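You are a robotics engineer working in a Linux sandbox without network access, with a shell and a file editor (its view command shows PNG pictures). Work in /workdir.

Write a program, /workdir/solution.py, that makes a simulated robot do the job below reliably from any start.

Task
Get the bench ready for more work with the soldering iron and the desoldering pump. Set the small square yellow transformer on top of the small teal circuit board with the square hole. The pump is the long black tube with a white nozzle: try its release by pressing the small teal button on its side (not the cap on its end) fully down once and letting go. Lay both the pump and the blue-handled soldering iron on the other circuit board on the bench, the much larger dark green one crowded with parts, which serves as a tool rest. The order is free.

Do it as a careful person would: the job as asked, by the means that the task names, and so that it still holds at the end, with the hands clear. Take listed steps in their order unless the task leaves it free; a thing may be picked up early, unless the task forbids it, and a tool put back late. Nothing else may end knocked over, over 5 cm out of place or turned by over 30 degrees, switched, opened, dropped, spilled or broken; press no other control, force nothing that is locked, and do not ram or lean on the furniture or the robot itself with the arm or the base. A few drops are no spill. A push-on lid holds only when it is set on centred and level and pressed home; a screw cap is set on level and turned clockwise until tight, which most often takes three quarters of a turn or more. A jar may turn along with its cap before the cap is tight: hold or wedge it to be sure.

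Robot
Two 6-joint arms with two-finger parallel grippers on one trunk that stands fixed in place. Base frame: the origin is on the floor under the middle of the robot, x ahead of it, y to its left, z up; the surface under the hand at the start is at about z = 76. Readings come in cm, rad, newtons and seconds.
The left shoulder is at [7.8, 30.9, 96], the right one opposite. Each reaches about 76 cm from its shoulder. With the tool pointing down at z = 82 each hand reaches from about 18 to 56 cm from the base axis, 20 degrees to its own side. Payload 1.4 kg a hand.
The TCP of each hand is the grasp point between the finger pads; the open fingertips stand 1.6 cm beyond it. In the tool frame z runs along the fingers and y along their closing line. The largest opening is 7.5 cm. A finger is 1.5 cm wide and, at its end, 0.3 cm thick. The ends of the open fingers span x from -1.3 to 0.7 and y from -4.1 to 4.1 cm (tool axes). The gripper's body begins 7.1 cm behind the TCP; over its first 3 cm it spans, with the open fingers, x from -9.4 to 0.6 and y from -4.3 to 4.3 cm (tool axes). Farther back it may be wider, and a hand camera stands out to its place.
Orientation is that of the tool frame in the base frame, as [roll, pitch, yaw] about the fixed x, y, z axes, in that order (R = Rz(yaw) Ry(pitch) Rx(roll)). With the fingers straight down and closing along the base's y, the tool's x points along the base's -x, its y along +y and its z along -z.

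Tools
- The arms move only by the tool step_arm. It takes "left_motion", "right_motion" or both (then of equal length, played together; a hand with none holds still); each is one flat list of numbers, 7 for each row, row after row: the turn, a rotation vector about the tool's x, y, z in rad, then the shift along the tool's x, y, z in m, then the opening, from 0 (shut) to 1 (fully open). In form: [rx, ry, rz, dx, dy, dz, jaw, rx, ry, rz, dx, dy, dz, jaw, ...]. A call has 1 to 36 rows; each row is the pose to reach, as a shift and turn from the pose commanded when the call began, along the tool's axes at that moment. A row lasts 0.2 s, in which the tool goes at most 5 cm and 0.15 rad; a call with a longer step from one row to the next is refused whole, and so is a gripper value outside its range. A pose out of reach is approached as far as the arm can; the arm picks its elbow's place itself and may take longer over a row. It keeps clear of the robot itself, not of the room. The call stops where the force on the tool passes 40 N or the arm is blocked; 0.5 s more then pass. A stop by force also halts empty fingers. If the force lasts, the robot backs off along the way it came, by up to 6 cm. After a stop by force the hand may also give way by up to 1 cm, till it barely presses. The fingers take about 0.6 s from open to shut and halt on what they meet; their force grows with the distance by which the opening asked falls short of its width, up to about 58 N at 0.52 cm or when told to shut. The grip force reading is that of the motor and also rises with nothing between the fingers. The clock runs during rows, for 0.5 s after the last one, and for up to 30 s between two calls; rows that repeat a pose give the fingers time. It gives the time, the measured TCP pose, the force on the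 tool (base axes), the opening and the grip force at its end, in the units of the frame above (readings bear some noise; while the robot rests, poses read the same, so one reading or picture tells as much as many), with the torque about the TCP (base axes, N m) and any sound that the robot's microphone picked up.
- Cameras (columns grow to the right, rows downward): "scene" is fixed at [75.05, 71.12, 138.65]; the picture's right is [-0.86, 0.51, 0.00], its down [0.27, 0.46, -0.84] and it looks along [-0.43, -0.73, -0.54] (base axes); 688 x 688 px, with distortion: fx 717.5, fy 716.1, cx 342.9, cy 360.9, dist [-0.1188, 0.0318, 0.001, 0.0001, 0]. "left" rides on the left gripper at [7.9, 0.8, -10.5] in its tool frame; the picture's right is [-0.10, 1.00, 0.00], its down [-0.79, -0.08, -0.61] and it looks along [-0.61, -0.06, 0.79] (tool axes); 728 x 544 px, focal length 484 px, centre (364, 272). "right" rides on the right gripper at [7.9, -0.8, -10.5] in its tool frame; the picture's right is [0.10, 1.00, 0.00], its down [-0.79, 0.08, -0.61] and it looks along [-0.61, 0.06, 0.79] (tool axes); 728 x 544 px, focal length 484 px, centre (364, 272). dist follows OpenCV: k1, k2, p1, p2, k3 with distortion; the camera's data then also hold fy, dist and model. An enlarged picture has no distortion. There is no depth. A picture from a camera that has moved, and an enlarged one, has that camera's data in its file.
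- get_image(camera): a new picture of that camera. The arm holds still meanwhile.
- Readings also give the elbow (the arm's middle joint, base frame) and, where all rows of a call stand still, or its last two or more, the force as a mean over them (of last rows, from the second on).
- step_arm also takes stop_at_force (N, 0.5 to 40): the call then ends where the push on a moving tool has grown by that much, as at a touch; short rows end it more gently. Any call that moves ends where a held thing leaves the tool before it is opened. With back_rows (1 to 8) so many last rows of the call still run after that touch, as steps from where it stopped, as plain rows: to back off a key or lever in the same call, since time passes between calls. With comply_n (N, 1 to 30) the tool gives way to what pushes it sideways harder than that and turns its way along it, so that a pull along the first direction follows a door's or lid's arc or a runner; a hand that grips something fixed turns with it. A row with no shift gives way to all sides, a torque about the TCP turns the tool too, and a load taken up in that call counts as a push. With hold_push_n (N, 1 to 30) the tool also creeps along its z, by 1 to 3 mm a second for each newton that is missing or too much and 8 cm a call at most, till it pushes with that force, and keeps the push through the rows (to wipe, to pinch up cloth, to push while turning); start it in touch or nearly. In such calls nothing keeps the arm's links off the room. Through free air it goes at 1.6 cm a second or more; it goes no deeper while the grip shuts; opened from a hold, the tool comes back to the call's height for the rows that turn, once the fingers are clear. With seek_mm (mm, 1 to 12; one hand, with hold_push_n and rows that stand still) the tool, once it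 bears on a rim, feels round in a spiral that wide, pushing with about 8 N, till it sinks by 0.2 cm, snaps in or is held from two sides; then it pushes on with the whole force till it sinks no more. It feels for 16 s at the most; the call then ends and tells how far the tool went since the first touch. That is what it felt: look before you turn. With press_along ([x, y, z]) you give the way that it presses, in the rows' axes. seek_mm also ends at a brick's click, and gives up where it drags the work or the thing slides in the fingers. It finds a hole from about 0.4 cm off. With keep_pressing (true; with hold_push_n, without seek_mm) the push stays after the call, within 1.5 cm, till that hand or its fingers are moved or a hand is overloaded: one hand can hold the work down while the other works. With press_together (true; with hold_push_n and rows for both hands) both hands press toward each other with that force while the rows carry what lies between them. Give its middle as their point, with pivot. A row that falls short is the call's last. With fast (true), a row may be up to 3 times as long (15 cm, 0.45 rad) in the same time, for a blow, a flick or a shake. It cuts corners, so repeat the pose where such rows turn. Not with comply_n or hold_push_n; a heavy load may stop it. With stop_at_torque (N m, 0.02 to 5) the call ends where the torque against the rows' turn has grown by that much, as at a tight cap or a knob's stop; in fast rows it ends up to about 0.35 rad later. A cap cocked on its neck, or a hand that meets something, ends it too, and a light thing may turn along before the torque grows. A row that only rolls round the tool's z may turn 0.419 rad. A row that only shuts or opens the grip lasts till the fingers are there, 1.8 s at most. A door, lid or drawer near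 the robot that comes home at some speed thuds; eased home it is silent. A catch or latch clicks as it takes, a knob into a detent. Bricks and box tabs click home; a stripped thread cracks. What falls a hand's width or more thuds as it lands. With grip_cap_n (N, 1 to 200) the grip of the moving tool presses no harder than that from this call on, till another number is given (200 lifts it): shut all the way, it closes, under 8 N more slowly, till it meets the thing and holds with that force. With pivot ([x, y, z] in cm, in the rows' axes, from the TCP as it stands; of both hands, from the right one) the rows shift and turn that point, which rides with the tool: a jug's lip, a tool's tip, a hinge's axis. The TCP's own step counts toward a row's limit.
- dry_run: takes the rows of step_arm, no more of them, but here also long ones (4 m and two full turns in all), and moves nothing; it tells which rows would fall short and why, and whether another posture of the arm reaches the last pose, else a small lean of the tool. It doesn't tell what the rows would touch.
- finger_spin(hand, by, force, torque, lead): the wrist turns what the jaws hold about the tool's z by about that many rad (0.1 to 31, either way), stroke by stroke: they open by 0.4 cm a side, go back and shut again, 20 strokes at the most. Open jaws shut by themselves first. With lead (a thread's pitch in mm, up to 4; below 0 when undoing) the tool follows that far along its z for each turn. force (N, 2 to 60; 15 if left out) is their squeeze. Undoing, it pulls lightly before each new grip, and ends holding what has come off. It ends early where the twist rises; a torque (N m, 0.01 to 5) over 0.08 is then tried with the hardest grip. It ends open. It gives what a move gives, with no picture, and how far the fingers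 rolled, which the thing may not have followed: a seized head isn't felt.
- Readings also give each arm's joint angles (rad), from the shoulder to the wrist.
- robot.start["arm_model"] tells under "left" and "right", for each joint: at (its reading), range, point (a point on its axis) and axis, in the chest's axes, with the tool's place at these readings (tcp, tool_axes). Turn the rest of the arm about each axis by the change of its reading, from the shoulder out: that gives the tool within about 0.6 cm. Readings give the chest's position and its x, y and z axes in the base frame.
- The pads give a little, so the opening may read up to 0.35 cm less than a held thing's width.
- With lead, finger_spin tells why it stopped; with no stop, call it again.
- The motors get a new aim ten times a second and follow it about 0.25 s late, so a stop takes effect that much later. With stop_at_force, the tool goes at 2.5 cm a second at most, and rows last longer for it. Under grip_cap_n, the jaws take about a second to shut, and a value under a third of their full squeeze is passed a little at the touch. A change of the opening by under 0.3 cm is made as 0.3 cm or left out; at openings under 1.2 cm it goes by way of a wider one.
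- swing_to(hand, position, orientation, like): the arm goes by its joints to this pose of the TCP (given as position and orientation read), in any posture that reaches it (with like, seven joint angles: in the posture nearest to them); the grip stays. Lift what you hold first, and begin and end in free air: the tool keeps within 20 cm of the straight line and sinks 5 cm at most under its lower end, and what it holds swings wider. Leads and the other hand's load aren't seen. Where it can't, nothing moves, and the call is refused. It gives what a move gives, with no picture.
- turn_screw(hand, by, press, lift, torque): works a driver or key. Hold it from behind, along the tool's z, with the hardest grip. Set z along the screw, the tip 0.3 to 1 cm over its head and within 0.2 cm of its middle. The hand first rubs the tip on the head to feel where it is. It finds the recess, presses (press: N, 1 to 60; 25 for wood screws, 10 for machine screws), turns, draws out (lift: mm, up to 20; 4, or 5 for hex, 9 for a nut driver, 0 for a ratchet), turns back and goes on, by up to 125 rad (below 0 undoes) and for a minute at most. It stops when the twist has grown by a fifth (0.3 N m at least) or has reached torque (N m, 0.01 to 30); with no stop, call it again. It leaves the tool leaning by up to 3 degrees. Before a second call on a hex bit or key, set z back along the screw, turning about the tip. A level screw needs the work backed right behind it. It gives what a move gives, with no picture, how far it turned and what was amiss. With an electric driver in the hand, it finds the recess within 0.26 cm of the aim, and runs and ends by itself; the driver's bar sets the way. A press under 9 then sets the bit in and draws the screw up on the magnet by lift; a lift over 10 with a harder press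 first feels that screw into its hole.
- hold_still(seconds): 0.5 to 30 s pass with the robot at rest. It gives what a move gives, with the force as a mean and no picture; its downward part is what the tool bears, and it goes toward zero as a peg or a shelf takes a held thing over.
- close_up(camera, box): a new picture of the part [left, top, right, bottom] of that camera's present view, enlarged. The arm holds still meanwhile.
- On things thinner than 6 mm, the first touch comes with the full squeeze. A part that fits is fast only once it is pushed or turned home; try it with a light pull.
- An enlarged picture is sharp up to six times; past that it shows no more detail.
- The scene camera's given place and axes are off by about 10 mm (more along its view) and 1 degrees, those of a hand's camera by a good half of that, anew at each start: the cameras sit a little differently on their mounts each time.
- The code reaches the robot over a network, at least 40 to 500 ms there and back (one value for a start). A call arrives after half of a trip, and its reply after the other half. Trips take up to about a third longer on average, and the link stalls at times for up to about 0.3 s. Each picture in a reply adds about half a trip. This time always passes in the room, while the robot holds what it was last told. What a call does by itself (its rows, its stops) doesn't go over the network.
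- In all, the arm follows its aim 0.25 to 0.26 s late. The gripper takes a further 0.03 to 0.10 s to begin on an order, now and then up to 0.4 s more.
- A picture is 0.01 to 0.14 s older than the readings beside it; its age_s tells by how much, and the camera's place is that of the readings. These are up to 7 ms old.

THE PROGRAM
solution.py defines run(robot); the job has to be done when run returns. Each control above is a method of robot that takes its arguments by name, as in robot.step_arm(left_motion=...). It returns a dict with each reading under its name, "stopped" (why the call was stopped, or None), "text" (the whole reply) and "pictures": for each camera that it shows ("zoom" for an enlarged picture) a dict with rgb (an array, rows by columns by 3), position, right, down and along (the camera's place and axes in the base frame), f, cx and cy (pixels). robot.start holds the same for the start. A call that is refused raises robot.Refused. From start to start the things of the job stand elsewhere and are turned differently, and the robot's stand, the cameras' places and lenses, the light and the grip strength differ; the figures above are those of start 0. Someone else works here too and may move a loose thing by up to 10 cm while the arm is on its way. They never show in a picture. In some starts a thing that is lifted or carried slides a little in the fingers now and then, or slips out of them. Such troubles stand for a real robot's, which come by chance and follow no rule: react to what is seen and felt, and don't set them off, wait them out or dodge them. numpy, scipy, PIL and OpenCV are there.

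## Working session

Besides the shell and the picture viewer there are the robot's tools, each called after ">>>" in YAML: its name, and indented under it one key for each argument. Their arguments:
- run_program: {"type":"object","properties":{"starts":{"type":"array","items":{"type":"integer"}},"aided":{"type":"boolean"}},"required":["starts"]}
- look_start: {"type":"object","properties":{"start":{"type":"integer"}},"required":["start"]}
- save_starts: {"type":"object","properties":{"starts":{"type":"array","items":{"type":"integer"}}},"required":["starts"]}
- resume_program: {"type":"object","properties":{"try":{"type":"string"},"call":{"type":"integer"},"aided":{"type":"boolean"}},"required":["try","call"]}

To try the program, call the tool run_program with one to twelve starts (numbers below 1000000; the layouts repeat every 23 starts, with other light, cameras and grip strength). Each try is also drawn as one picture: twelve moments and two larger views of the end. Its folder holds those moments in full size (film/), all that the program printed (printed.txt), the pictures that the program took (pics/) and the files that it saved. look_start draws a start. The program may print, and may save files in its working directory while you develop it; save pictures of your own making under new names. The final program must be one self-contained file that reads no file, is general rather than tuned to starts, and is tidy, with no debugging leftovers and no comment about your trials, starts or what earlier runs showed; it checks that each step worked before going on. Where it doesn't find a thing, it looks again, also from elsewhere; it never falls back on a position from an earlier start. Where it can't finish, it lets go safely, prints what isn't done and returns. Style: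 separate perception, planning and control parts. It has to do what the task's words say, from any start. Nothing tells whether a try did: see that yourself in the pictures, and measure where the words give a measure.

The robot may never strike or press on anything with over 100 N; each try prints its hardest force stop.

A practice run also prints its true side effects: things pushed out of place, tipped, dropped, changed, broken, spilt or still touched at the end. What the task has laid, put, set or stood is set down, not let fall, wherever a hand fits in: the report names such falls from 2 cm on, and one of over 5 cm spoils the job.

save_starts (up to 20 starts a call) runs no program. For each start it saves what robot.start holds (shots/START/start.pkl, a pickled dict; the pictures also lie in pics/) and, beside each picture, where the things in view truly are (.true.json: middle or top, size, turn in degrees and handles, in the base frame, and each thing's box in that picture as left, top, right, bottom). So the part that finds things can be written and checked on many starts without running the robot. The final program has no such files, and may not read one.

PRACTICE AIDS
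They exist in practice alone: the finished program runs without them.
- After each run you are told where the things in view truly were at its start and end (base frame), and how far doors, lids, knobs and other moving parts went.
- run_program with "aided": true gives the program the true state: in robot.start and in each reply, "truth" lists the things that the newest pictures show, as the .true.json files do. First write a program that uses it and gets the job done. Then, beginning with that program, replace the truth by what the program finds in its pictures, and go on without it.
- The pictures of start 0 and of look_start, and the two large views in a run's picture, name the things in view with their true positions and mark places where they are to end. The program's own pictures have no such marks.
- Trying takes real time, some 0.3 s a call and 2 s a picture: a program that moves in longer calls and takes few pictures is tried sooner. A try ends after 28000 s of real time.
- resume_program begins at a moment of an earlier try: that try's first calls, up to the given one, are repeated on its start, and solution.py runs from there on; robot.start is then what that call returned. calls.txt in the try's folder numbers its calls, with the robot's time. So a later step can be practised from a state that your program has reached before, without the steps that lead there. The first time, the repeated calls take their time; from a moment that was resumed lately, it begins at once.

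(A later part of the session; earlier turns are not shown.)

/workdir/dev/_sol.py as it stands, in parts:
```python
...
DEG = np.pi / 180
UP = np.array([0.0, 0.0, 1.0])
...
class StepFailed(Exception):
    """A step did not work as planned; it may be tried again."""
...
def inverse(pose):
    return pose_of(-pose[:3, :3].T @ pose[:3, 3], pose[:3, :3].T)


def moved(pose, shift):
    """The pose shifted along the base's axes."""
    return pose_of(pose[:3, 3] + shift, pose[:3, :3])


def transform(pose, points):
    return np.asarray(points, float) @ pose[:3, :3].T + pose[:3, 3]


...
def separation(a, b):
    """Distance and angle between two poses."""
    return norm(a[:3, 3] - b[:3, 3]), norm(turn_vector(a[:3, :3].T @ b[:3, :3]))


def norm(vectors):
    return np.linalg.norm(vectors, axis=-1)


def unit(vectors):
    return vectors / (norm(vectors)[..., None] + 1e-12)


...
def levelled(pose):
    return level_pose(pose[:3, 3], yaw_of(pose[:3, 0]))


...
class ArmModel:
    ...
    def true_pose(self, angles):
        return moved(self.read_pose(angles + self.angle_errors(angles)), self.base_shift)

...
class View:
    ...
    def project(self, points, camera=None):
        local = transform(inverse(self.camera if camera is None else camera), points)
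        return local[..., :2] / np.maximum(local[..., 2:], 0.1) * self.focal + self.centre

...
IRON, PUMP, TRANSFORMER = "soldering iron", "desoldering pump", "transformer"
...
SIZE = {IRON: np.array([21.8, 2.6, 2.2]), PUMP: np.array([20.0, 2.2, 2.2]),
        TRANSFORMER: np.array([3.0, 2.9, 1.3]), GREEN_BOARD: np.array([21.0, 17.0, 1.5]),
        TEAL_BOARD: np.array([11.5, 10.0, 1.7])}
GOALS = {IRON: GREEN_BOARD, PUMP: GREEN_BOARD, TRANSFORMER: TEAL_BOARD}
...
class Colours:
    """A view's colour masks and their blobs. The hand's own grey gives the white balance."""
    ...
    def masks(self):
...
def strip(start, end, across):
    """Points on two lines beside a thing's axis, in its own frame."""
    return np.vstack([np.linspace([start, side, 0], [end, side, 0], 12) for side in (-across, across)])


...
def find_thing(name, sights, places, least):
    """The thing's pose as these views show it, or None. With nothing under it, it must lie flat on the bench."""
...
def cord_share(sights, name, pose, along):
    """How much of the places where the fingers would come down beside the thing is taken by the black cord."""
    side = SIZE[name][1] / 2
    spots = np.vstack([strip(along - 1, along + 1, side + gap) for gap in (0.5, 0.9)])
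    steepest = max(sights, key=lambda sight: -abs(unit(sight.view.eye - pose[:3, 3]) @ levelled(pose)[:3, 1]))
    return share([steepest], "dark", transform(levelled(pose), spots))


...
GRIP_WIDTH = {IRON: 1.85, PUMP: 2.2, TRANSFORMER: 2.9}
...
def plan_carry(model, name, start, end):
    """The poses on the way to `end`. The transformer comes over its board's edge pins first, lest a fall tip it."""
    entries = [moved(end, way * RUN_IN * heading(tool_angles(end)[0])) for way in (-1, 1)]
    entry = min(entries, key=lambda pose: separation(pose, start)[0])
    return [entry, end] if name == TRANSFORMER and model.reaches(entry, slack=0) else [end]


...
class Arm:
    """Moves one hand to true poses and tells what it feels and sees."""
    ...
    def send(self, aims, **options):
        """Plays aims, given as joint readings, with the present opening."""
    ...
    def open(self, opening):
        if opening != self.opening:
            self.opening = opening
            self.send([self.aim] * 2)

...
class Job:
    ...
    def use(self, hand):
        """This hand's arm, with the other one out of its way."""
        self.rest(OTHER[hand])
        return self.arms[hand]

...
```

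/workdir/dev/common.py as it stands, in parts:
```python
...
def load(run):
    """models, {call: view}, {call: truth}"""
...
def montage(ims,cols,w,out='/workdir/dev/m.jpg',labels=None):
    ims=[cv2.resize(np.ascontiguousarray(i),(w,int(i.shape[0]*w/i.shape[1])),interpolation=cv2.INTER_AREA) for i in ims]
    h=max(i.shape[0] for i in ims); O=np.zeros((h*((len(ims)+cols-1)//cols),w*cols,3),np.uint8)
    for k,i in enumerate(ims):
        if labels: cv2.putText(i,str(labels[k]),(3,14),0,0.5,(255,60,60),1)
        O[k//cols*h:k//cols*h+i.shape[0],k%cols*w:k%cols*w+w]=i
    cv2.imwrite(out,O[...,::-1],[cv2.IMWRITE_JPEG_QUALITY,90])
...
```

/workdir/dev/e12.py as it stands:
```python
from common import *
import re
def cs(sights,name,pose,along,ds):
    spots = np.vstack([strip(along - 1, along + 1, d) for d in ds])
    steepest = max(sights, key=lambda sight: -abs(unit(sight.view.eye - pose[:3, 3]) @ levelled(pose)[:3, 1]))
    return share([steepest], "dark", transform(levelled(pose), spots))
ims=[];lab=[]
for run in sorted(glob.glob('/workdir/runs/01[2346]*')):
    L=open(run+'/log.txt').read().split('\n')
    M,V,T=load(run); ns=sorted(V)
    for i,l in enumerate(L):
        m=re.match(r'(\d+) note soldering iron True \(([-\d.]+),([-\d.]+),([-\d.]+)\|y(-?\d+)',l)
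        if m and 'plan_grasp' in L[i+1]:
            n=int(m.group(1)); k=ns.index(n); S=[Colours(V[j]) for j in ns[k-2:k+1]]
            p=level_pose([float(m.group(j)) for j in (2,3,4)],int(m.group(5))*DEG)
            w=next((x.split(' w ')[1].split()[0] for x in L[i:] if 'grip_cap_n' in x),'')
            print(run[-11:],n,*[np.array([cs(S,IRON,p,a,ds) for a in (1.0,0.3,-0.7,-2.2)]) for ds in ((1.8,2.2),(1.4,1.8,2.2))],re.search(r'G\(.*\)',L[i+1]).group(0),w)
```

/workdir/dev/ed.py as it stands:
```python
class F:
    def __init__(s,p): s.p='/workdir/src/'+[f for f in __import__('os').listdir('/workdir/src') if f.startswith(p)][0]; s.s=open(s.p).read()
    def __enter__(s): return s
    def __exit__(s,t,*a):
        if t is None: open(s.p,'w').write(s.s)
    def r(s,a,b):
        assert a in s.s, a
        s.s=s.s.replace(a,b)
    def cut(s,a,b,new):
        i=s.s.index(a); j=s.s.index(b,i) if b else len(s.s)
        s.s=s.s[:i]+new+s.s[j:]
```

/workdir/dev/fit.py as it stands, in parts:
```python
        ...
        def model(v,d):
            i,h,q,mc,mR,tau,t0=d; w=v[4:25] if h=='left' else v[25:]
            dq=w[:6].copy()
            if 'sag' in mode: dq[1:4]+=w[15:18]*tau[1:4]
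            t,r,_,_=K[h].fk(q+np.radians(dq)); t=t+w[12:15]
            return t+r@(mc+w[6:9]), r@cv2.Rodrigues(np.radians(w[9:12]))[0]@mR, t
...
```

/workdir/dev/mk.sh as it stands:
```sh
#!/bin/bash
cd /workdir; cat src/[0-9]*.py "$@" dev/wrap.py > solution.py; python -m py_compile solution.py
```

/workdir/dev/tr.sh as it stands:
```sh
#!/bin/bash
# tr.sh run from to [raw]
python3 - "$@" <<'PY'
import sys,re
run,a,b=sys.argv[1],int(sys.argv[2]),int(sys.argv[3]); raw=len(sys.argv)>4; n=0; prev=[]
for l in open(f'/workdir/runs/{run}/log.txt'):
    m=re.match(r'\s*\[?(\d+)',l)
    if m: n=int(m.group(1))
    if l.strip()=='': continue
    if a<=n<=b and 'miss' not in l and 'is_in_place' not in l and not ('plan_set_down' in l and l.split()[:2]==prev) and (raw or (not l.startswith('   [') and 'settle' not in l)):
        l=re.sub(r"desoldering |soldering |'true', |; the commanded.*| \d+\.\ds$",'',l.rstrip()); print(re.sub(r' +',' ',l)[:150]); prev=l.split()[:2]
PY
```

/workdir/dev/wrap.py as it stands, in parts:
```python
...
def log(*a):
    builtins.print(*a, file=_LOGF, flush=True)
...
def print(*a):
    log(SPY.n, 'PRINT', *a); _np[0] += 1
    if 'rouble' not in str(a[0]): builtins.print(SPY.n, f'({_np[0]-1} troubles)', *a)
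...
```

```bash
cd /workdir/dev; grep -n -A2 "note soldering iron" ../runs/013_start18/log.txt | head -8 | cut -c1-200; sed -i "s/if m and 'plan_grasp' in L\[i+1\]/if m and 'plan_grasp' in L[i+2]/; s/L\[i+1\]).group(0)/L[i+2]).group(0)/" e12.py; ./py e12.py
```

```text
62:39 note soldering iron True (62.93,-8.70,77.21|y172 e1 r0) [0.81] ('true', [61.9, -7.3, 77.3], 174.0) 6.5s
63-39 note desoldering pump True (53.61,7.38,77.16|y-67 e0 r28) [0.92] ('true', [52.5, 8.6, 77.1], -65.0, 30) 6.5s
64-39 note transformer True (38.11,12.25,76.77|y23 e-0 r0) [0.77] ('true', [36.8, 12.9, 76.6], 25.0) 4.5s
--
97:58 note soldering iron True (62.87,-8.58,77.18|y172 e1 r-0) [0.87] ('true', [61.9, -7.3, 77.3], 174.0) 1.0s
98-58 is_in_place soldering iron False  [0.87] ('true', [61.9, -7.3, 77.3], 174.0) 0.0s
99-58 plan_grasp  [1.36 right G(0.3,180,35,0)]    1.6s
--
012_start10 210 [0. 0. 0. 0.] [0. 0. 0. 0.] G(0.3,0,25,5) 1.74
012_start11 58 [0. 0. 0. 0.] [0. 0. 0. 0.] G(0.3,0,10,0) 1.73
012_start13 58 [0. 0. 0. 0.] [0. 0. 0. 0.] G(0.3,0,25,5) 1.76
012_start14 58 [0. 0. 0. 0.] [0. 0. 0. 0.] G(0.3,0,15,0) 1.74
012_start14 88 [0. 0. 0. 0.] [0. 0. 0. 0.] G(0.3,0,0,0) 1.74
/012_start4 64 [0. 0. 0. 0.] [0. 0. 0. 0.] G(0.3,180,40,5) 1.82
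/012_start7 59 [0. 0. 0. 0.] [0. 0. 0. 0.] G(0.3,0,30,5) 1.69
/012_start7 93 [0. 0. 0. 0.] [0. 0. 0. 0.] G(0.3,0,30,0) 1.69
013_start12 58 [0. 0. 0. 0.] [0. 0. 0. 0.] G(0.3,180,35,5) 1.78
013_start15 58 [0. 0. 0. 0.] [0. 0. 0. 0.] G(0.3,0,20,5) 1.74
013_start17 58 [0. 0. 0. 0.] [0. 0. 0. 0.] G(0.3,180,30,0) 1.77
013_start18 58 [0.   0.   0.   0.06] [0.05 0.   0.   0.07] G(0.3,180,35,0) 1.83
013_start18 97 [0. 0. 0. 0.] [0. 0. 0. 0.] G(0.3,0,0,20) 1.76
013_start19 59 [0. 0. 0. 0.] [0. 0. 0. 0.] G(0.3,0,5,0) 1.75
013_start20 58 [0. 0. 0. 0.] [0. 0. 0. 0.] G(0.3,180,30,0) 1.78
013_start22 58 [0. 0. 0. 0.] [0.03 0.05 0.11 0.01] G(0.3,180,20,0) 1.87
013_start22 98 [0.08 0.04 0.   0.  ] [0.1  0.04 0.   0.  ] G(-0.7,180,15,0) 1.69
/013_start8 58 [0. 0. 0. 0.] [0. 0. 0. 0.] G(0.3,180,30,5) 1.77
014_start25 65 [0. 0. 0. 0.] [0. 0. 0. 0.] G(0.3,180,30,5) 1.8
014_start26 58 [0. 0. 0. 0.] [0. 0. 0. 0.] G(0.3,0,30,5) 1.73
014_start27 58 [0. 0. 0. 0.] [0. 0. 0. 0.] G(0.3,180,40,5) 1.8
014_start28 58 [0.   0.   0.   0.04] [0.   0.   0.   0.03] G(0.3,0,10,0) 1.75
014_start30 59 [0. 0. 0. 0.] [0. 0. 0. 0.] G(0.3,0,30,5) 1.72
014_start32 58 [0. 0. 0. 0.] [0.   0.   0.   0.04] G(0.3,180,0,0) 1.76
014_start39 192 [0. 0. 0. 0.] [0. 0. 0. 0.] G(0.3,0,20,0) 1.74
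014_start44 193 [0. 0. 0. 0.] [0. 0. 0. 0.] G(0.3,0,25,0) 1.72
016_start35 58 [0. 0. 0. 0.] [0. 0. 0. 0.] G(0.3,180,35,5) 1.79
016_start36 58 [0. 0. 0. 0.] [0. 0. 0. 0.] G(0.3,0,25,5) 1.75
016_start37 58 [0. 0. 0. 0.] [0.04 0.01 0.   0.  ] G(0.3,0,10,0) 1.74
016_start38 58 [0. 0. 0. 0.] [0. 0. 0. 0.] G(0.3,0,20,5) 1.74
016_start40 58 [0. 0. 0. 0.] [0. 0. 0. 0.] G(0.3,180,30,0) 1.77
016_start41 58 [0.   0.   0.   0.04] [0.03 0.   0.   0.04] G(0.3,180,35,0) 1.98
016_start41 120 [0.12 0.04 0.08 0.08] [0.14 0.04 0.08 0.1 ] G(-0.7,0,15,-20) 1.67
016_start41 150 [0.41 0.2  0.   0.12] [0.55 0.32 0.05 0.14] G(-0.7,0,15,-20) 1.67
016_start41 192 [0.18 0.1  0.   0.18] [0.29 0.18 0.04 0.22] G(-0.7,0,0,0) 1.71
016_start41 431 [0.45 0.43 0.37 0.43] [0.45 0.4  0.38 0.38] G(0.3,0,10,0) 1.58
016_start41 455 [0.73 0.73 0.61 0.41] [0.7  0.63 0.51 0.33] G(-2.2,0,5,0) 1.58
016_start42 59 [0. 0. 0. 0.] [0. 0. 0. 0.] G(0.3,0,5,0) 1.74
016_start43 58 [0. 0. 0. 0.] [0. 0. 0. 0.] G(0.3,180,30,0) 1.75
```

```bash
cd /workdir/dev; cat > e13.py <<'E'
from common import *
ims=[];lab=[]
for run,ns in (('016_start41',(54,56,58)),('013_start22',(54,56,58))):
    M,V,T=load(run); S=[Colours(V[n]) for n in ns]; p=find_thing(IRON,S,{},0.3)
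    for n,s in zip(ns,S):
        v=s.view; B=levelled(p); k=26
        X,Y=np.meshgrid(np.arange(-10,8,1/k),np.arange(4,-4,-1/k))
        P=transform(B,np.stack([X,Y,0*X],-1)); px=v.project(P).astype(np.float32)
        im=cv2.remap(v.rgb,px[...,0],px[...,1],cv2.INTER_CUBIC); im=(255*(im/255.)**0.6).astype(np.uint8)
        m=cv2.remap(s.masks['dark']*200,px[...,0],px[...,1],cv2.INTER_LINEAR); m=np.dstack([m]*3)
        for i in (im,m):
          for x in range(-8,7,2):
            for y in (-2,2): cv2.circle(i,(int((x+10)*k),int((4-y)*k)),2+2*(x==0),(255,0,0),-1)
        ims.append(np.vstack([im,m])); lab.append(f"{n} {unit(transform(inverse(B),v.eye))}")
montage(ims,3,468,labels=lab)
E
./py e13.py; ./tr.sh 013_start22 58 135 | cut -c1-170 | grep -v settle
```

```text
58 note iron True (53.38,-5.81,77.18|y176 e2 r-0) [0.85] ([54.9, -6.0, 77.3], 175.0)
58 plan_grasp [0.45 right G(0.3,180,20,0)] 
61 track_thing iron (53.10,-5.84,77.18|y176 e2 r-0) [0.5] ([54.9, -6.0, 77.3], 175.0)
64 track_thing iron (53.64,-5.80,77.18|y176 e2 r-0) [0.52] ([54.9, -6.0, 77.3], 175.0)
69 plan_set_down [-0.45 (43.86,-29.52,78.22|y-160 e-20 r180)] 
71 track_board green board None [0.52] ([45.8, -27.0, 76.8], 19.0)
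75 lower True (52.50,-24.00,84.30|y-151 e-43 r-179) [0.52] 
75 lowered [0.9 0.78 0.09] True
86 note green board True (44.00,-27.00,76.75|y18 e0 r0) [0.81] ([45.8, -27.0, 76.8], 19.0)
92 note iron True (56.89,-23.73,77.19|y-142 e3 r0) [0.8] ([58.3, -23.9, 77.3], -141.0)
98 note iron True (56.93,-23.63,77.18|y-142 e4 r-0) [0.88] ([58.3, -23.9, 77.3], -141.0)
98 plan_grasp [0.55 right G(-0.7,180,15,0)] 
101 track_thing iron (56.75,-23.42,77.18|y-141 e4 r-0) [0.78] ([58.3, -23.9, 77.3], -141.0)
104 track_thing iron (56.87,-23.36,77.18|y-141 e4 r-0) [0.77] ([58.2, -24.1, 77.3], -141.0)
111 plan_set_down [-0.44 (44.80,-29.58,78.22|y-162 e-15 r180)] 
113 track_board green board (43.96,-26.97,76.75|y18 e0 r0) [0.77] ([45.8, -27.0, 76.8], 19.0)
120 lower True (44.80,-29.18,79.14|y-162 e-15 r179) [0.77] 
120 lowered [ 0.02 0.2 -1.02] True
131 note green board True (44.40,-26.60,76.75|y20 e0 r0) [0.82] ([45.9, -26.9, 76.8], 19.0)
```

View /workdir/dev/m.jpg

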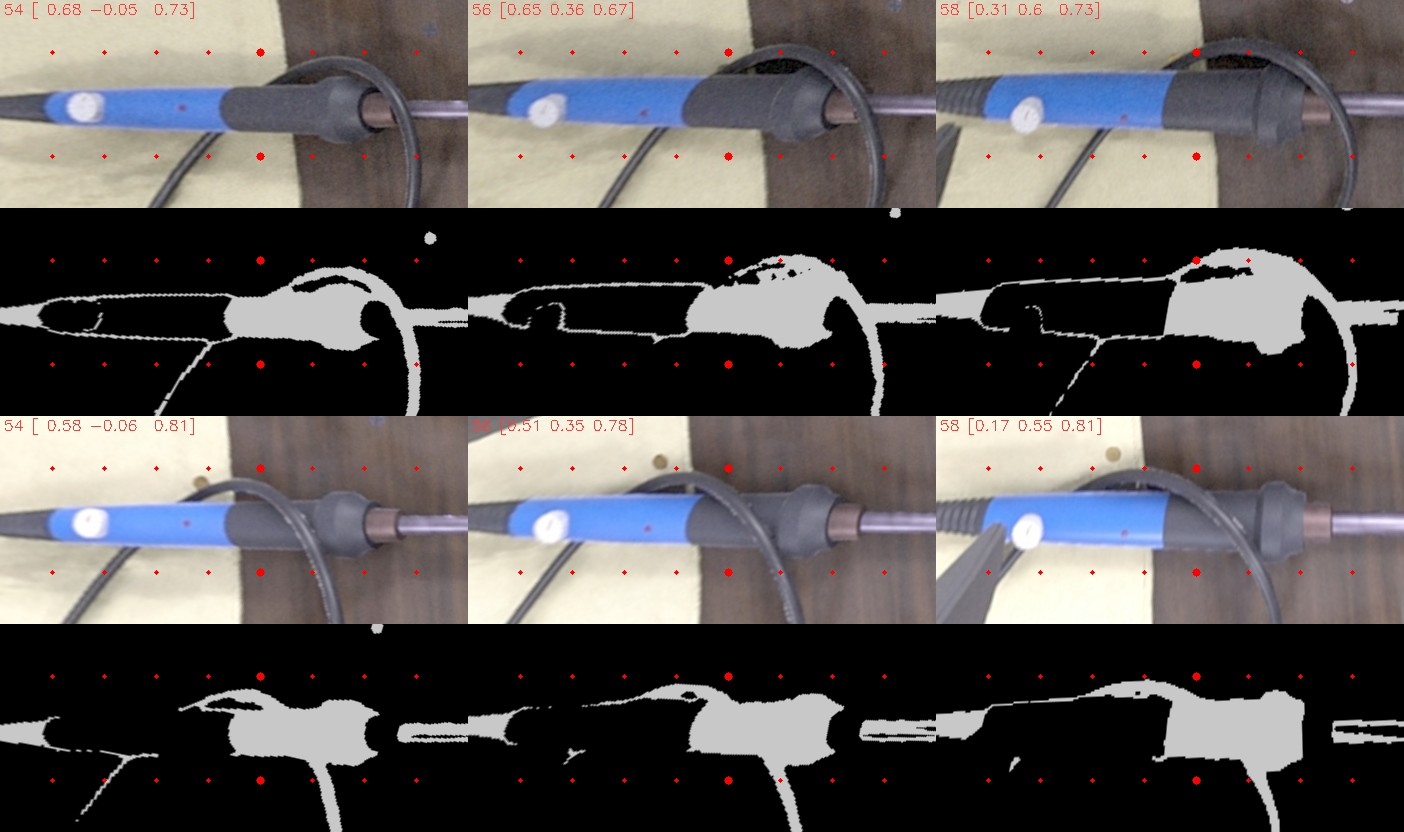

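```bash
cd /workdir/dev; cat > e14.py <<'E'
import glob,re,numpy as np
for run in sorted(glob.glob('/workdir/runs/01[2346]*')):
    L=open(run+'/log.txt').read().split('\n'); o=[]; cur=''
    for i,l in enumerate(L):
        m=re.match(r'(\d+) note (\w+)',l)
        if m: cur=m.group(2)[0]
        if 'plan_set_down' in l:
            ms=[np.array(re.search(r'miss \[(.*?)\]',x).group(1).split(),float) for x in L[i:i+9] if '[ miss' in x][:2]
            o.append(cur+'/'.join(f'{np.hypot(*m[:2]):.1f},{m[2]:.1f}' for m in ms))
    print(run[-11:],*[x for x in o if x[0]!='t'])
E
./py e14.py | cut -c1-150
sed -i 's/along - 1, along + 1/along - 1.6, along + 1.6/; s/for a in (1.0,0.3,-0.7,-2.2)/for a in (1.0,0.3,-0.7,-2.2,-3.6)/; s/((1.8,2.2),(1.4,1.8,2.2))/((1.3,1.6,2.0),)/' e12.py; ./py e12.py | grep -v "0.   0.   0.   0.  \]\|0. 0. 0. 0. 0."
```

```text
012_start10 d0.5,-0.8/0.3,-0.3 d0.4,-0.8/0.3,-0.1 d0.2,-0.1/0.2,-0.1 s0.3,-0.2/0.3,-0.1
012_start11 s0.3,-0.3/0.2,-0.1 d0.2,-0.1/0.3,-0.0
012_start13 s0.3,-0.2/0.3,-0.1 d0.2,0.0/0.3,-0.2
012_start14 s0.1,-0.3/0.1,-0.1 d0.6,-1.1/0.5,-0.7 d0.1,0.0/0.2,-0.1
/012_start4 s0.3,-0.6/0.2,-0.4 d0.4,-0.8/0.4,-0.3 d0.4,-0.3/0.3,-0.1
/012_start7 s0.2,-0.1/0.3,-0.1 d0.2,-0.2/0.2,-0.1
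013_start12 s0.3,-0.3/0.4,-0.2 d0.1,-0.1/0.2,-0.1 d0.1,-0.1/0.1,0.0 d0.2,-0.3/0.1,-0.1
013_start15 s0.1,-0.1/0.2,-0.2 d0.2,-0.1/0.1,-0.1
013_start17 s0.2,-0.1/0.1,0.1 d0.5,-0.3/0.4,-0.3 d0.2,-0.0/0.2,-0.0
013_start18 s9.0,2.8/8.7,2.8 s0.0,-0.6/0.2,0.0 d0.3,-0.2/0.2,-0.1 d0.2,-0.6/0.1,-0.0 d0.2,-0.4/0.2,-0.3
013_start19 s0.2,-0.3/0.2,-0.1 d0.2,-0.5/0.2,-0.1 d0.1,-0.1/0.2,-0.0
013_start20 s0.2,-0.0/0.0,-0.0 d0.4,-0.5/0.3,-0.2 d0.3,-0.3/0.1,-0.0
013_start22 s9.2,3.7/9.1,4.0 s0.3,-0.2/0.2,-0.1 d0.3,-0.3/0.3,-0.2
/013_start8 s0.2,-0.4/0.2,-0.2 d0.3,-0.4/0.3,-0.0 d0.4,-0.6/0.2,-0.1 d0.3,-0.5/0.0,-0.1 d0.2,0.0/0.4,-0.1
014_start25 s0.4,-0.3/0.4,-0.1 d0.3,-0.3/0.2,-0.0 d0.2,0.1/0.3,-0.1
014_start26 s0.1,-0.2/0.1,-0.1 d0.3,-0.7/0.3,-0.1 d0.2,-0.3/0.2,-0.3 d0.3,-0.2/0.2,-0.1
014_start27 s0.1,-0.2/0.3,-0.2 d0.4,-0.6/0.3,-0.1 d0.4,-0.6/0.4,-0.1 d0.1,-0.1/0.2,-0.1
014_start28 s0.5,-0.3/0.2,-0.2 d0.2,-0.1/0.1,-0.1 d0.2,-0.1/0.0,-0.1
014_start30 s0.3,-0.1/0.3,-0.1 d0.2,-0.3/0.2,-0.2
014_start32 s0.0,-0.1 d0.3,-0.5/0.3,-0.2 d0.3,-0.4/0.4,-0.3 d0.0,-0.1 d0.1,-0.3/0.2,-0.1
014_start39 d0.2,0.0/0.1,0.2 d0.3,-0.3/0.3,-0.2 s0.2,-0.3/0.2,-0.2
014_start44 d0.1,-0.1/0.0,-0.0 d0.3,-0.1/0.2,-0.2 s0.1,-0.3/0.1,-0.1
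016_start35 s0.5,-0.4/0.4,-0.2 d0.0,-0.0/0.2,-0.0 d0.1,-0.0/0.3,-0.0 d0.3,-0.2/0.2,-0.4
016_start36 s0.1,-0.2/0.1,-0.1 d0.2,-0.6/0.1,-0.1 d0.3,-0.7/0.2,-0.0 d0.2,-0.1/0.0,-0.0 d0.2,-0.0/0.2,-0.3
016_start37 s0.4,-0.0/0.2,-0.1 d0.3,-0.5/0.2,-0.0 d0.1,-0.0/0.1,-0.1
016_start38 s0.2,-0.3/0.2,-0.3 d0.2,-0.1/0.1,-0.1
016_start40 s0.2,-0.2/0.1,-0.1 d0.3,-0.5/0.0,-0.1 d0.2,-0.1/0.2,-0.0
016_start41 s8.6,2.6/8.4,3.0 s5.7,2.0/5.7,2.3 s1.4,-0.2/0.2,-0.1 s0.2,-0.1/0.1,0.2 s0.4,-0.5/0.3,-0.2 d0.2,-0.6/0.1,0.0 d0.7,0.1/0.1,0.1 s0.5,-0.7/0.3
016_start42 s0.2,-0.4/0.2,-0.1 d0.3,-0.4/0.3,-0.1 d0.3,-0.6/0.2,-0.0 d0.1,0.0/0.1,-0.0 d0.2,-0.1/0.1,-0.1
016_start43 s0.1,-0.3/0.1,-0.2 d0.2,-0.2/0.2,0.1 d0.4,-0.5/0.3,-0.1 d0.3,-0.3/0.2,0.1
012_start11 58 [0.04 0.01 0.   0.   0.  ] G(0.3,0,10,0) 1.73
013_start18 58 [0.08 0.05 0.04 0.03 0.04] G(0.3,180,35,0) 1.83
013_start18 97 [0.04 0.   0.01 0.08 0.12] G(0.3,0,0,20) 1.76
013_start22 58 [0.12 0.1  0.1  0.05 0.01] G(0.3,180,20,0) 1.87
013_start22 98 [0.14 0.07 0.01 0.   0.  ] G(-0.7,180,15,0) 1.69
014_start28 58 [0.   0.   0.01 0.01 0.01] G(0.3,0,10,0) 1.75
014_start32 58 [0.01 0.   0.04 0.04 0.04] G(0.3,180,0,0) 1.76
016_start37 58 [0.11 0.04 0.   0.   0.  ] G(0.3,0,10,0) 1.74
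016_start41 58 [0.08 0.04 0.03 0.03 0.04] G(0.3,180,35,0) 1.98
016_start41 120 [0.22 0.14 0.11 0.11 0.  ] G(-0.7,0,15,-20) 1.67
016_start41 150 [0.62 0.4  0.19 0.11 0.12] G(-0.7,0,15,-20) 1.67
016_start41 192 [0.29 0.18 0.14 0.19 0.22] G(-0.7,0,0,0) 1.71
016_start41 431 [0.38 0.42 0.37 0.37 0.4 ] G(0.3,0,10,0) 1.58
016_start41 455 [0.68 0.53 0.45 0.27 0.3 ] G(-2.2,0,5,0) 1.58
```

```bash
cd /workdir/dev; cp -r ../src src_v16; cat > /tmp/e.py <<'E'
from ed import F
with F('30') as f:
    f.r('''    side = SIZE[name][1] / 2
    spots = np.vstack([strip(along - 1, along + 1, side + gap) for gap in (0.5, 0.9)])
''','''    spots = np.vstack([strip(along - 1.6, along + 1.6, GRIP_WIDTH[name] / 2 + gap) for gap in (0.4, 0.7, 1.1)])
''')
    f.r('GOALS = {IRON','GRIP_WIDTH = {IRON: 1.85, PUMP: 2.2, TRANSFORMER: 2.9}\nGOALS = {IRON')
with F('40') as f:
    f.r('GRIP_WIDTH = {IRON: 1.85, PUMP: 2.2, TRANSFORMER: 2.9}\n','')
    f.cut('GRIP_SPOTS =','BUTTON_SPAN','''GRIP_SPOTS = {IRON: {0.3: 0.0, 1.0: 0.3, -0.7: 0.2, -2.2: 0.7, -3.6: 1.3},
              PUMP: {1.0: 0.0, 2.5: 0.3, 4.0: 0.6, 5.5: 1.0}, TRANSFORMER: {0.0: 0.0}}
''')
with F('50') as f:
    f.r('''    BEARING_PUSH = 0.7
''','''    BEARING_PUSH = 0.7
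    LEG_STEPS = 4
    MOST_DRAG = 2.5
''')
    f.cut('    def move(self','    def settle','''    def way_through(self, poses, step):
        way = [self.angles]
        for pose in poses:
            way += self.model.way(way[-1], pose, step)
        return way

    def follow(self, way):
        """Goes along a way of joint readings, with each joint aimed ahead by its lag."""
        aims = way[1:] + self.LAG * np.clip(np.diff(way, axis=0) / (0.05 * DEG), -1, 1)
        self.send([*aims, aims[-1]])

    def move(self, *poses, step=3.0):
        self.follow(self.way_through(poses, step))

    def carry(self, poses):
        """Takes a load through the poses leg by leg, or back again if it is held back. Tells whether it got there."""
        way = self.way_through(poses, 1.6)
        for first in range(0, len(way) - 1, self.LEG_STEPS):
            gone = way[:first + self.LEG_STEPS + 1]
            self.follow(gone[first:])
            if separation(self.pose, self.model.true_pose(gone[-1]))[0] > self.MOST_DRAG:
                self.follow(gone[::-1])
                return False
        return True

''')
with F('60') as f:
    f.r('''        self.in_place = dict''','''        self.snags = {name: [] for name in GOALS}
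        self.in_place = dict''')
    f.cut('''    def plan(self''','''        with suppress(StepFailed):''','''    def cord_cost(self, name, along):
        """A cost for a place of the fingers near which the cord lies, or has held the thing back."""
        seen = cord_share(self.sights[name], name, self.places[name], along)
        return min(24 * seen, 4) + sum(max(0, 2.5 - abs(along - snag)) for snag in self.snags[name])

    def plan(self, handling):
        """The cost of a handling, with the cord in mind, and the hand and grip for it."""
        spots = {along: cost + self.cord_cost(handling.name, along) for along, cost in handling.spots.items()}
''')
    f.r('''        self.use(arm.hand).move(*plan_carry(arm.model, name, arm.pose, moved(tool, height * UP)), step=1.6)
''','''        if not self.use(arm.hand).carry(plan_carry(arm.model, name, arm.pose, moved(tool, height * UP))):
            self.snags[name].append(grip.along)
            raise StepFailed(f"something holds the {name} back")
''')
E
./py /tmp/e.py; cat >> wrap.py <<'E'
_fo = Arm.follow
def _follow(self, way):
    _fo(self, way)
    if self.load: log('   [ drag', self.pose[:3,3]-self.model.true_pose(way[-1])[:3,3])
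Arm.follow = _follow
E
cat > irononly.py <<'E'
def _order(self): return (IRON,)
Job.order = _order
E
./mk.sh dev/irononly.py
```

```text
(no output)
```

>>> run_program:
  starts: [18,22,41,45]
  aided: true

```text
start 18: the program ran to its end; ended at 292 s after 151 calls; force stops 0; side effects: none; picture: runs/017_start18/film.png
truly, at the start (base frame, cm): small transformer middle [36.8, 12.9, 76.6], turned 25.0 degrees; power circuit board middle [37.1, -7.1, 76.9], turned 128.0 degrees; pump release button middle [50.7, 11.0, 78.1], slid to -0.0 (shut 0.0, open 0.2); desoldering pump middle [52.5, 8.6, 77.1], turned -65.0 degrees; wide green scrap board middle [51.5, -31.5, 76.8], turned -78.0 degrees; soldering iron middle [61.9, -7.3, 77.3], turned 174.0 degrees; pump plunger middle [49.2, 15.6, 77.1], slid to -0.0 (shut 0.0, open 4.0)
truly, at the end (base frame, cm): small transformer middle [36.8, 12.9, 76.6], turned 25.0 degrees; power circuit board middle [37.1, -7.1, 76.9], turned 128.0 degrees; pump release button middle [50.7, 11.0, 78.1], slid to -0.0 (shut 0.0, open 0.2); desoldering pump middle [52.5, 8.6, 77.1], turned -65.0 degrees; wide green scrap board middle [51.5, -31.5, 76.8], turned -78.0 degrees; soldering iron middle [52.3, -32.1, 77.5], turned -110.0 degrees; iron temperature wheel middle [54.5, -26.5, 78.0], turned to 25.0 degrees (shut -125.0, open 125.0); pump plunger middle [49.2, 15.6, 77.1], slid to -0.0 (shut 0.0, open 4.0)
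truly, parts that move: pump release button slides from 0 (shut) to 2 (open) mm: -0 at the start, -0 to -0 on the way, -0 at the end; pump plunger slides from 0 (shut) to 40 (open) mm: -0 at the start, -0 to -0 on the way, -0 at the end; iron temperature wheel turns from -125 (shut) to 125 (open) degrees: 25 at the start, 25 to 25 on the way, 25 at the end; nipper handle turns from 0 (shut) to 30 (open) degrees: 29.8 at the start, 29.8 to 29.8 on the way, 29.8 at the end; bench outlet switch turns from -12 (shut) to 12 (open) degrees: -12 at the start, -12 to -12 on the way, -12 at the end
151 (2 troubles) Not done: the desoldering pump is not on the green board; the transformer is not on the teal board; the pump's release is not tried

start 22: the program ran to its end; ended at 464 s after 248 calls; force stops 0; side effects: none; picture: runs/017_start22/film.png
truly, at the start (base frame, cm): small transformer middle [33.6, 21.6, 76.6], turned 179.0 degrees; power circuit board middle [31.0, 11.7, 76.9], turned 77.0 degrees; pump release button middle [46.2, 17.1, 78.1], slid to -0.0 (shut 0.0, open 0.2); desoldering pump middle [45.5, 14.2, 77.1], turned -114.0 degrees; wide green scrap board middle [38.2, -21.8, 76.8], turned 19.0 degrees; soldering iron middle [54.9, -6.0, 77.3], turned 175.0 degrees; pump plunger middle [48.7, 21.2, 77.1], slid to -0.0 (shut 0.0, open 4.0); iron temperature wheel middle [60.9, -6.5, 78.1], turned to 25.0 degrees (shut -125.0, open 125.0); soldering iron cord middle [67.1, -0.6, 77.0]; white solvent dish middle [64.0, -34.0, 77.7], turned -90.0 degrees
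truly, at the end (base frame, cm): small transformer middle [33.6, 21.6, 76.6], turned 179.0 degrees; power circuit board middle [31.0, 11.7, 76.9], turned 77.0 degrees; pump release button middle [46.2, 17.1, 78.1], slid to -0.0 (shut 0.0, open 0.2); desoldering pump middle [45.5, 14.2, 77.1], turned -114.0 degrees; wide green scrap board middle [38.2, -21.8, 76.8], turned 19.0 degrees; soldering iron middle [39.8, -24.5, 78.1], turned -161.0 degrees; iron temperature wheel middle [45.6, -22.8, 78.1], turned to 25.0 degrees (shut -125.0, open 125.0); pump plunger middle [48.7, 21.2, 77.1], slid to -0.0 (shut 0.0, open 4.0); white solvent dish middle [64.0, -34.0, 77.7], turned -90.0 degrees; soldering iron cord middle [61.1, -14.4, 77.5]
truly, parts that move: pump release button slides from 0 (shut) to 2 (open) mm: -0 at the start, -0 to -0 on the way, -0 at the end; pump plunger slides from 0 (shut) to 40 (open) mm: -0 at the start, -0 to -0 on the way, -0 at the end; iron temperature wheel turns from -125 (shut) to 125 (open) degrees: 25 at the start, 25 to 25 on the way, 25 at the end; nipper handle turns from 0 (shut) to 30 (open) degrees: 29.8 at the start, 29.8 to 29.8 on the way, 29.8 at the end; bench outlet switch turns from -12 (shut) to 12 (open) degrees: -12 at the start, -12 to -12 on the way, -12 at the end
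248 (6 troubles) Not done: the desoldering pump is not on the green board; the transformer is not on the teal board; the pump's release is not tried

start 41: the program ran to its end; ended at 302 s after 152 calls; force stops 0; side effects: none; picture: runs/017_start41/film.png
truly, at the start (base frame, cm): small transformer middle [36.8, 12.9, 76.6], turned 25.0 degrees; power circuit board middle [37.1, -7.1, 76.9], turned 128.0 degrees; pump release button middle [50.7, 11.0, 78.1], slid to -0.0 (shut 0.0, open 0.2); desoldering pump middle [52.5, 8.6, 77.1], turned -65.0 degrees; wide green scrap board middle [51.5, -31.5, 76.8], turned -78.0 degrees; soldering iron middle [61.9, -7.3, 77.3], turned 174.0 degrees; pump plunger middle [49.2, 15.6, 77.1], slid to -0.0 (shut 0.0, open 4.0); iron temperature wheel middle [67.8, -8.0, 78.2], turned to 25.0 degrees (shut -125.0, open 125.0); white solvent dish middle [69.0, -34.0, 77.7], turned -90.0 degrees; soldering iron cord middle [72.3, -1.9, 76.9]
truly, at the end (base frame, cm): small transformer middle [36.8, 12.9, 76.6], turned 25.0 degrees; power circuit board middle [37.1, -7.1, 76.9], turned 128.0 degrees; pump release button middle [50.7, 11.0, 78.1], slid to -0.0 (shut 0.0, open 0.2); desoldering pump middle [52.5, 8.6, 77.1], turned -65.0 degrees; wide green scrap board middle [51.5, -31.5, 76.8], turned -78.0 degrees; soldering iron middle [54.9, -31.5, 78.4], turned -91.0 degrees; iron temperature wheel middle [54.9, -25.5, 79.1], turned to 25.0 degrees (shut -125.0, open 125.0); pump plunger middle [49.2, 15.6, 77.1], slid to -0.0 (shut 0.0, open 4.0)
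truly, parts that move: pump release button slides from 0 (shut) to 2 (open) mm: -0 at the start, -0 to -0 on the way, -0 at the end; pump plunger slides from 0 (shut) to 40 (open) mm: -0 at the start, -0 to -0 on the way, -0 at the end; iron temperature wheel turns from -125 (shut) to 125 (open) degrees: 25 at the start, 25 to 25 on the way, 25 at the end; nipper handle turns from 0 (shut) to 30 (open) degrees: 29.8 at the start, 29.8 to 29.8 on the way, 29.8 at the end; bench outlet switch turns from -12 (shut) to 12 (open) degrees: -12 at the start, -12 to -12 on the way, -12 at the end
152 (2 troubles) Not done: the desoldering pump is not on the green board; the transformer is not on the teal board; the pump's release is not tried

start 45: the program ran to its end; ended at 867 s after 439 calls; force stops 0; side effects: none; picture: runs/017_start45/film.png
truly, at the start (base frame, cm): small transformer middle [33.6, 21.6, 76.6], turned 179.0 degrees; power circuit board middle [31.0, 11.7, 76.9], turned 77.0 degrees; pump release button middle [46.2, 17.1, 78.1], slid to -0.0 (shut 0.0, open 0.2); desoldering pump middle [45.5, 14.2, 77.1], turned -114.0 degrees; wide green scrap board middle [38.2, -21.8, 76.8], turned 19.0 degrees; soldering iron middle [54.9, -6.0, 77.3], turned 175.0 degrees; pump plunger middle [48.7, 21.2, 77.1], slid to -0.0 (shut 0.0, open 4.0); iron temperature wheel middle [60.9, -6.5, 78.1], turned to 25.0 degrees (shut -125.0, open 125.0); soldering iron cord middle [67.1, -0.6, 77.0]
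truly, at the end (base frame, cm): small transformer middle [33.6, 21.6, 76.6], turned 179.0 degrees; power circuit board middle [31.0, 11.7, 76.9], turned 77.0 degrees; pump release button middle [46.2, 17.1, 78.1], slid to -0.0 (shut 0.0, open 0.2); desoldering pump middle [45.5, 14.2, 77.1], turned -114.0 degrees; wide green scrap board middle [38.2, -21.8, 76.8], turned 19.0 degrees; soldering iron middle [39.6, -25.9, 78.0], turned -151.0 degrees; iron temperature wheel middle [45.0, -23.2, 78.1], turned to 25.0 degrees (shut -125.0, open 125.0); pump plunger middle [48.7, 21.2, 77.1], slid to -0.0 (shut 0.0, open 4.0); white solvent dish middle [64.0, -34.0, 77.7], turned -90.0 degrees; soldering iron cord middle [60.5, -14.9, 77.5]
truly, parts that move: pump release button slides from 0 (shut) to 2 (open) mm: -0 at the start, -0 to -0 on the way, -0 at the end; pump plunger slides from 0 (shut) to 40 (open) mm: -0 at the start, -0 to -0 on the way, -0 at the end; iron temperature wheel turns from -125 (shut) to 125 (open) degrees: 25 at the start, 25 to 25 on the way, 25 at the end; nipper handle turns from 0 (shut) to 30 (open) degrees: 29.8 at the start, 29.8 to 29.8 on the way, 29.8 at the end; bench outlet switch turns from -12 (shut) to 12 (open) degrees: -12 at the start, -12 to -12 on the way, -12 at the end
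439 (14 troubles) Not done: the desoldering pump is not on the green board; the transformer is not on the teal board; the pump's release is not tried
```

```bash
cd /workdir/dev; rm -rf ../runs/*/pics; cat > iron.py <<'E'
import glob,re,sys,numpy as np
for run in sorted(glob.glob(f'/workdir/runs/{sys.argv[1]}*')):
    o=[]; cur=''
    for l in open(run+'/log.txt'):
        m=re.match(r'(\d+) note (\w+)',l)
        if m: cur=m.group(2)
        if cur!='soldering' : continue
        if m and int(m.group(1))>40: o.append('\n  '+m.group(1)+':'+l.split("'true',")[1].rsplit(')',1)[0].replace(' ',''))
        if 'plan_grasp' in l: o.append(re.search(r'\[(.*)\]',l).group(1).replace('left ','L').replace('right ','R').replace(' ',''))
        if 'grip_cap_n' in l: o.append('w'+l.split(' w ')[1].split()[0])
        if 'plan_set_down' in l: v=re.findall(r'-?\d+\.?\d*',l); o.append(f'->({float(v[2]):.0f},{float(v[3]):.0f},y{v[5]})'); d=[]; o.append(d)
        if '[ drag' in l and o and isinstance(o[-1],list): o[-1].append(np.linalg.norm(np.array(re.search(r'drag \[(.*?)\]',l).group(1).split(),float)))
        if 'PRINT Trouble' in l: o.append(f'!{l.split()[0]}'+l.strip()[-10:].replace(' ','_'))
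    print(run[-11:],*[f'{max(x,default=0):.1f}@{np.argmax(x+[0])}' if isinstance(x,list) else x for x in o])
E
./py iron.py 017
```

```text
017_start18 
  51:[61.9,-7.3,77.3],174.0 2.47RG(-0.7,180,35,5) w1.81 ->(54,-33,y-95) 4.7@2 !65_iron_back ->(52,-13,y-150) 4.8@1 !68_iron_back 
  95:[60.7,-8.3,77.2],174.0 6.37RG(-3.6,180,40,0) 6.37RG(-3.6,180,40,0) w1.51 ->(54,-30,y-95) 1.4@2 
  138:[52.3,-32.1,77.5],-110.0 
  150:[52.3,-32.1,77.5],-110.0
017_start22 
  51:[54.9,-6.0,77.3],175.0 2.00RG(-3.6,180,25,0) w1.67 ->(40,-24,y-162) 4.9@1 !67_iron_back ->(46,-4,y180) 4.0@1 !70_iron_back 
  99:[53.8,-6.5,77.3],176.0 3.84RG(1.0,180,15,0) 3.84RG(1.0,180,15,0) w2.13 ->(36,-25,y-162) 3.7@1 !115_iron_back ->(41,-4,y180) 2.7@1 !118_iron_back 
  147:[53.4,-7.0,77.2],-180.0 5.67RG(-0.7,180,15,0) 5.67RG(-0.7,180,15,0) w1.98 ->(38,-24,y-162) 4.1@1 !161_iron_back ->(43,-4,y180) 2.8@1 !164_iron_back 
  194:[52.6,-7.0,77.2],179.0 7.40RG(-3.6,180,20,0) 7.40RG(-3.6,180,20,0) w1.52 ->(40,-24,y-162) 0.8@9 
  235:[39.8,-24.5,78.1],-161.0 
  247:[39.8,-24.5,78.1],-161.0
017_start41 
  51:[61.9,-7.3,77.3],174.0 2.35RG(0.3,180,35,0) w1.83 ->(54,-34,y-95) 4.3@2 !67_iron_back ->(48,-3,y117) 3.9@1 !70_iron_back 
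  98:[60.4,-7.6,77.3],176.0 3.38RG(-2.2,180,35,0) 3.38RG(-2.2,180,35,0) w1.71 ->(54,-31,y-95) 1.1@9 
  139:[54.9,-31.5,78.4],-91.0 
  151:[54.9,-31.5,78.4],-91.0
017_start45 
  51:[54.9,-6.0,77.3],175.0 2.33RG(-3.6,180,25,0) w1.73 ->(40,-24,y-162) 4.5@1 !64_iron_back ->(46,-4,y180) 3.6@1 !67_iron_back 
  97:[53.8,-6.5,77.3],178.0 0.91RG(0.3,180,15,0) w2.04 ->(37,-25,y-162) 5.0@1 !111_iron_back ->(42,-4,y180) 3.9@1 !114_iron_back 
  144:[53.1,-7.2,77.2],-180.0 7.29RG(-2.2,180,20,0) 7.29RG(-2.2,180,20,0) w2.04 ->(39,-24,y-160) 6.1@1 !157_iron_back ->(44,-4,y180) 3.5@1 !160_iron_back 
  190:[52.1,-7.5,77.2],179.0 5.99RG(1.0,180,10,0) 5.99RG(1.0,180,10,0) w1.9 ->(36,-25,y-160) 6.4@1 !204_iron_back ->(38,-4,y180) 2.6@0 !206_iron_back 
  236:[51.5,-7.9,77.2],-176.0 10.91RG(-0.7,180,10,0) 10.91RG(-0.7,180,10,0) w2.07 ->(37,-24,y-162) 6.5@1 !252_iron_back ->(40,-4,y180) 6.4@1 !255_iron_back 
  286:[51.4,-7.8,77.2],-175.0 11.05RG(-3.6,180,15,0) 11.05RG(-3.6,180,15,0) w1.9 ->(40,-23,y-162) 7.3@1 !301_iron_back ->(43,-4,y180) 6.1@1 !304_iron_back 
  334:[51.2,-7.5,77.2],-175.0 12.83RG(1.0,180,5,0) 12.83RG(1.0,180,5,0) w2.01 ->(36,-25,y-162) 6.2@1 !350_iron_back ->(38,-4,y180) 2.6@0 !352_iron_back 
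  383:[50.8,-7.1,77.2],-172.0 16.35RG(-2.2,180,15,0) 16.35RG(-2.2,180,15,0) w1.56 ->(39,-24,y-162) 0.9@9 
  426:[39.6,-25.9,78.0],-151.0 
  438:[39.6,-25.9,78.0],-151.0
```

```bash
cd /workdir/dev; cat > e13.py <<'E'
from common import *
ims=[];lab=[]
for a in sys.argv[1:]:
  run,nn=a.split(':'); M,V,T=load(run); all_=sorted(V)
  for n in map(int,nn.split(',')):
    k=all_.index(n); S=[Colours(V[j]) for j in all_[k-2:k+1]]; p=find_thing(IRON,S,{},0.2)
    s=max(S, key=lambda sight: -abs(unit(sight.view.eye - p[:3, 3]) @ levelled(p)[:3, 1]))
    v=s.view; B=levelled(p); k=13
    X,Y=np.meshgrid(np.arange(-18,11,1/k),np.arange(6,-9,-1/k))
    P=transform(B,np.stack([X,Y,0*X],-1)); px=v.project(P).astype(np.float32)
    im=cv2.remap(v.rgb,px[...,0],px[...,1],cv2.INTER_CUBIC); im=(255*(im/255.)**0.6).astype(np.uint8)
    for x in range(-8,7,2): cv2.circle(im,(int((x+18)*k),int(3*k)),1+2*(x==0),(255,0,0),-1)
    ims.append(im); lab.append(f"{run[-2:]}:{n} roll {T[n]['soldering iron']['tilt']}")
montage(ims,4,377,labels=lab)
E
./py e13.py 017_start22:51,99,147,194,235 017_start45:97,190,286,383,426 017_start18:51,95,138 017_start41:98,139 013_start18:97;  ./tr.sh 017_start22 52 63 raw | cut -c1-150
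```

```text
 [52] t121 r rows18 jaw7.5 [55.71 -5.5 87.71] F [-4.7 -2.7 0.1] w 7.5 0.0
 [53] t123 r rows5 jaw7.5 [56.14 -5.72 84.23] F [-3.9 -0.2 1.3] w 7.5 0.1
 [54] picture right
54 track_thing iron (53.18,-5.87,77.18|y176 e1 r-0) [0.57] ([54.9, -6.0, 77.3], 175.0)
 [55] t124 r rows2 jaw3.8 [56.2 -5.7 84.24] F [-7.1 -2.8 0.2] w 3.81 0.2
 [56] t127 r rows11 jaw3.8 [57.51 -5.72 78.93] F [-5.1 -2.3 1.5] w 3.81 0.0
56 settle None [0.57] 
 [ settled [-0.06 -0.09 0.21]
 [57] picture right
57 track_thing iron (53.38,-5.83,77.18|y177 e1 r-0) [0.51] ([54.9, -6.0, 77.3], 175.0)
 [58] t129 r rows2 jaw2.5 [57.53 -5.74 78.94] F [-5. -2.4 1.4] w 2.6 0.0
 [59] t130 r rows2 jaw2.5 [57.74 -5.46 78.61] F [-9.1 -5.4 -0.4] w 2.6 0.3
 [60] t131 r rows2 jaw2.5 [57.86 -5.57 78.51] F [ 3.3 1.5 -0.9] w 2.6 0.0
 [61] t132 r rows2 jaw2.5 [57.63 -5.65 78.45] F [ 3. 1.1 -1.4] w 2.6 0.1
 [62] t133 r rows2 jaw2.5 [58.01 -5.29 79.17] F [11.3 6.3 -2.1] w 2.6 0.3
62 settle None [0.51] 
 [ settled [0.24 0.31 0.46]
 [63] t140 r rows6 jaw0.0 {'grip_cap_n': 35} [57.94 -5.39 79.03] F [ 5.7 2.8 -0.8] w 1.67 32.4
```

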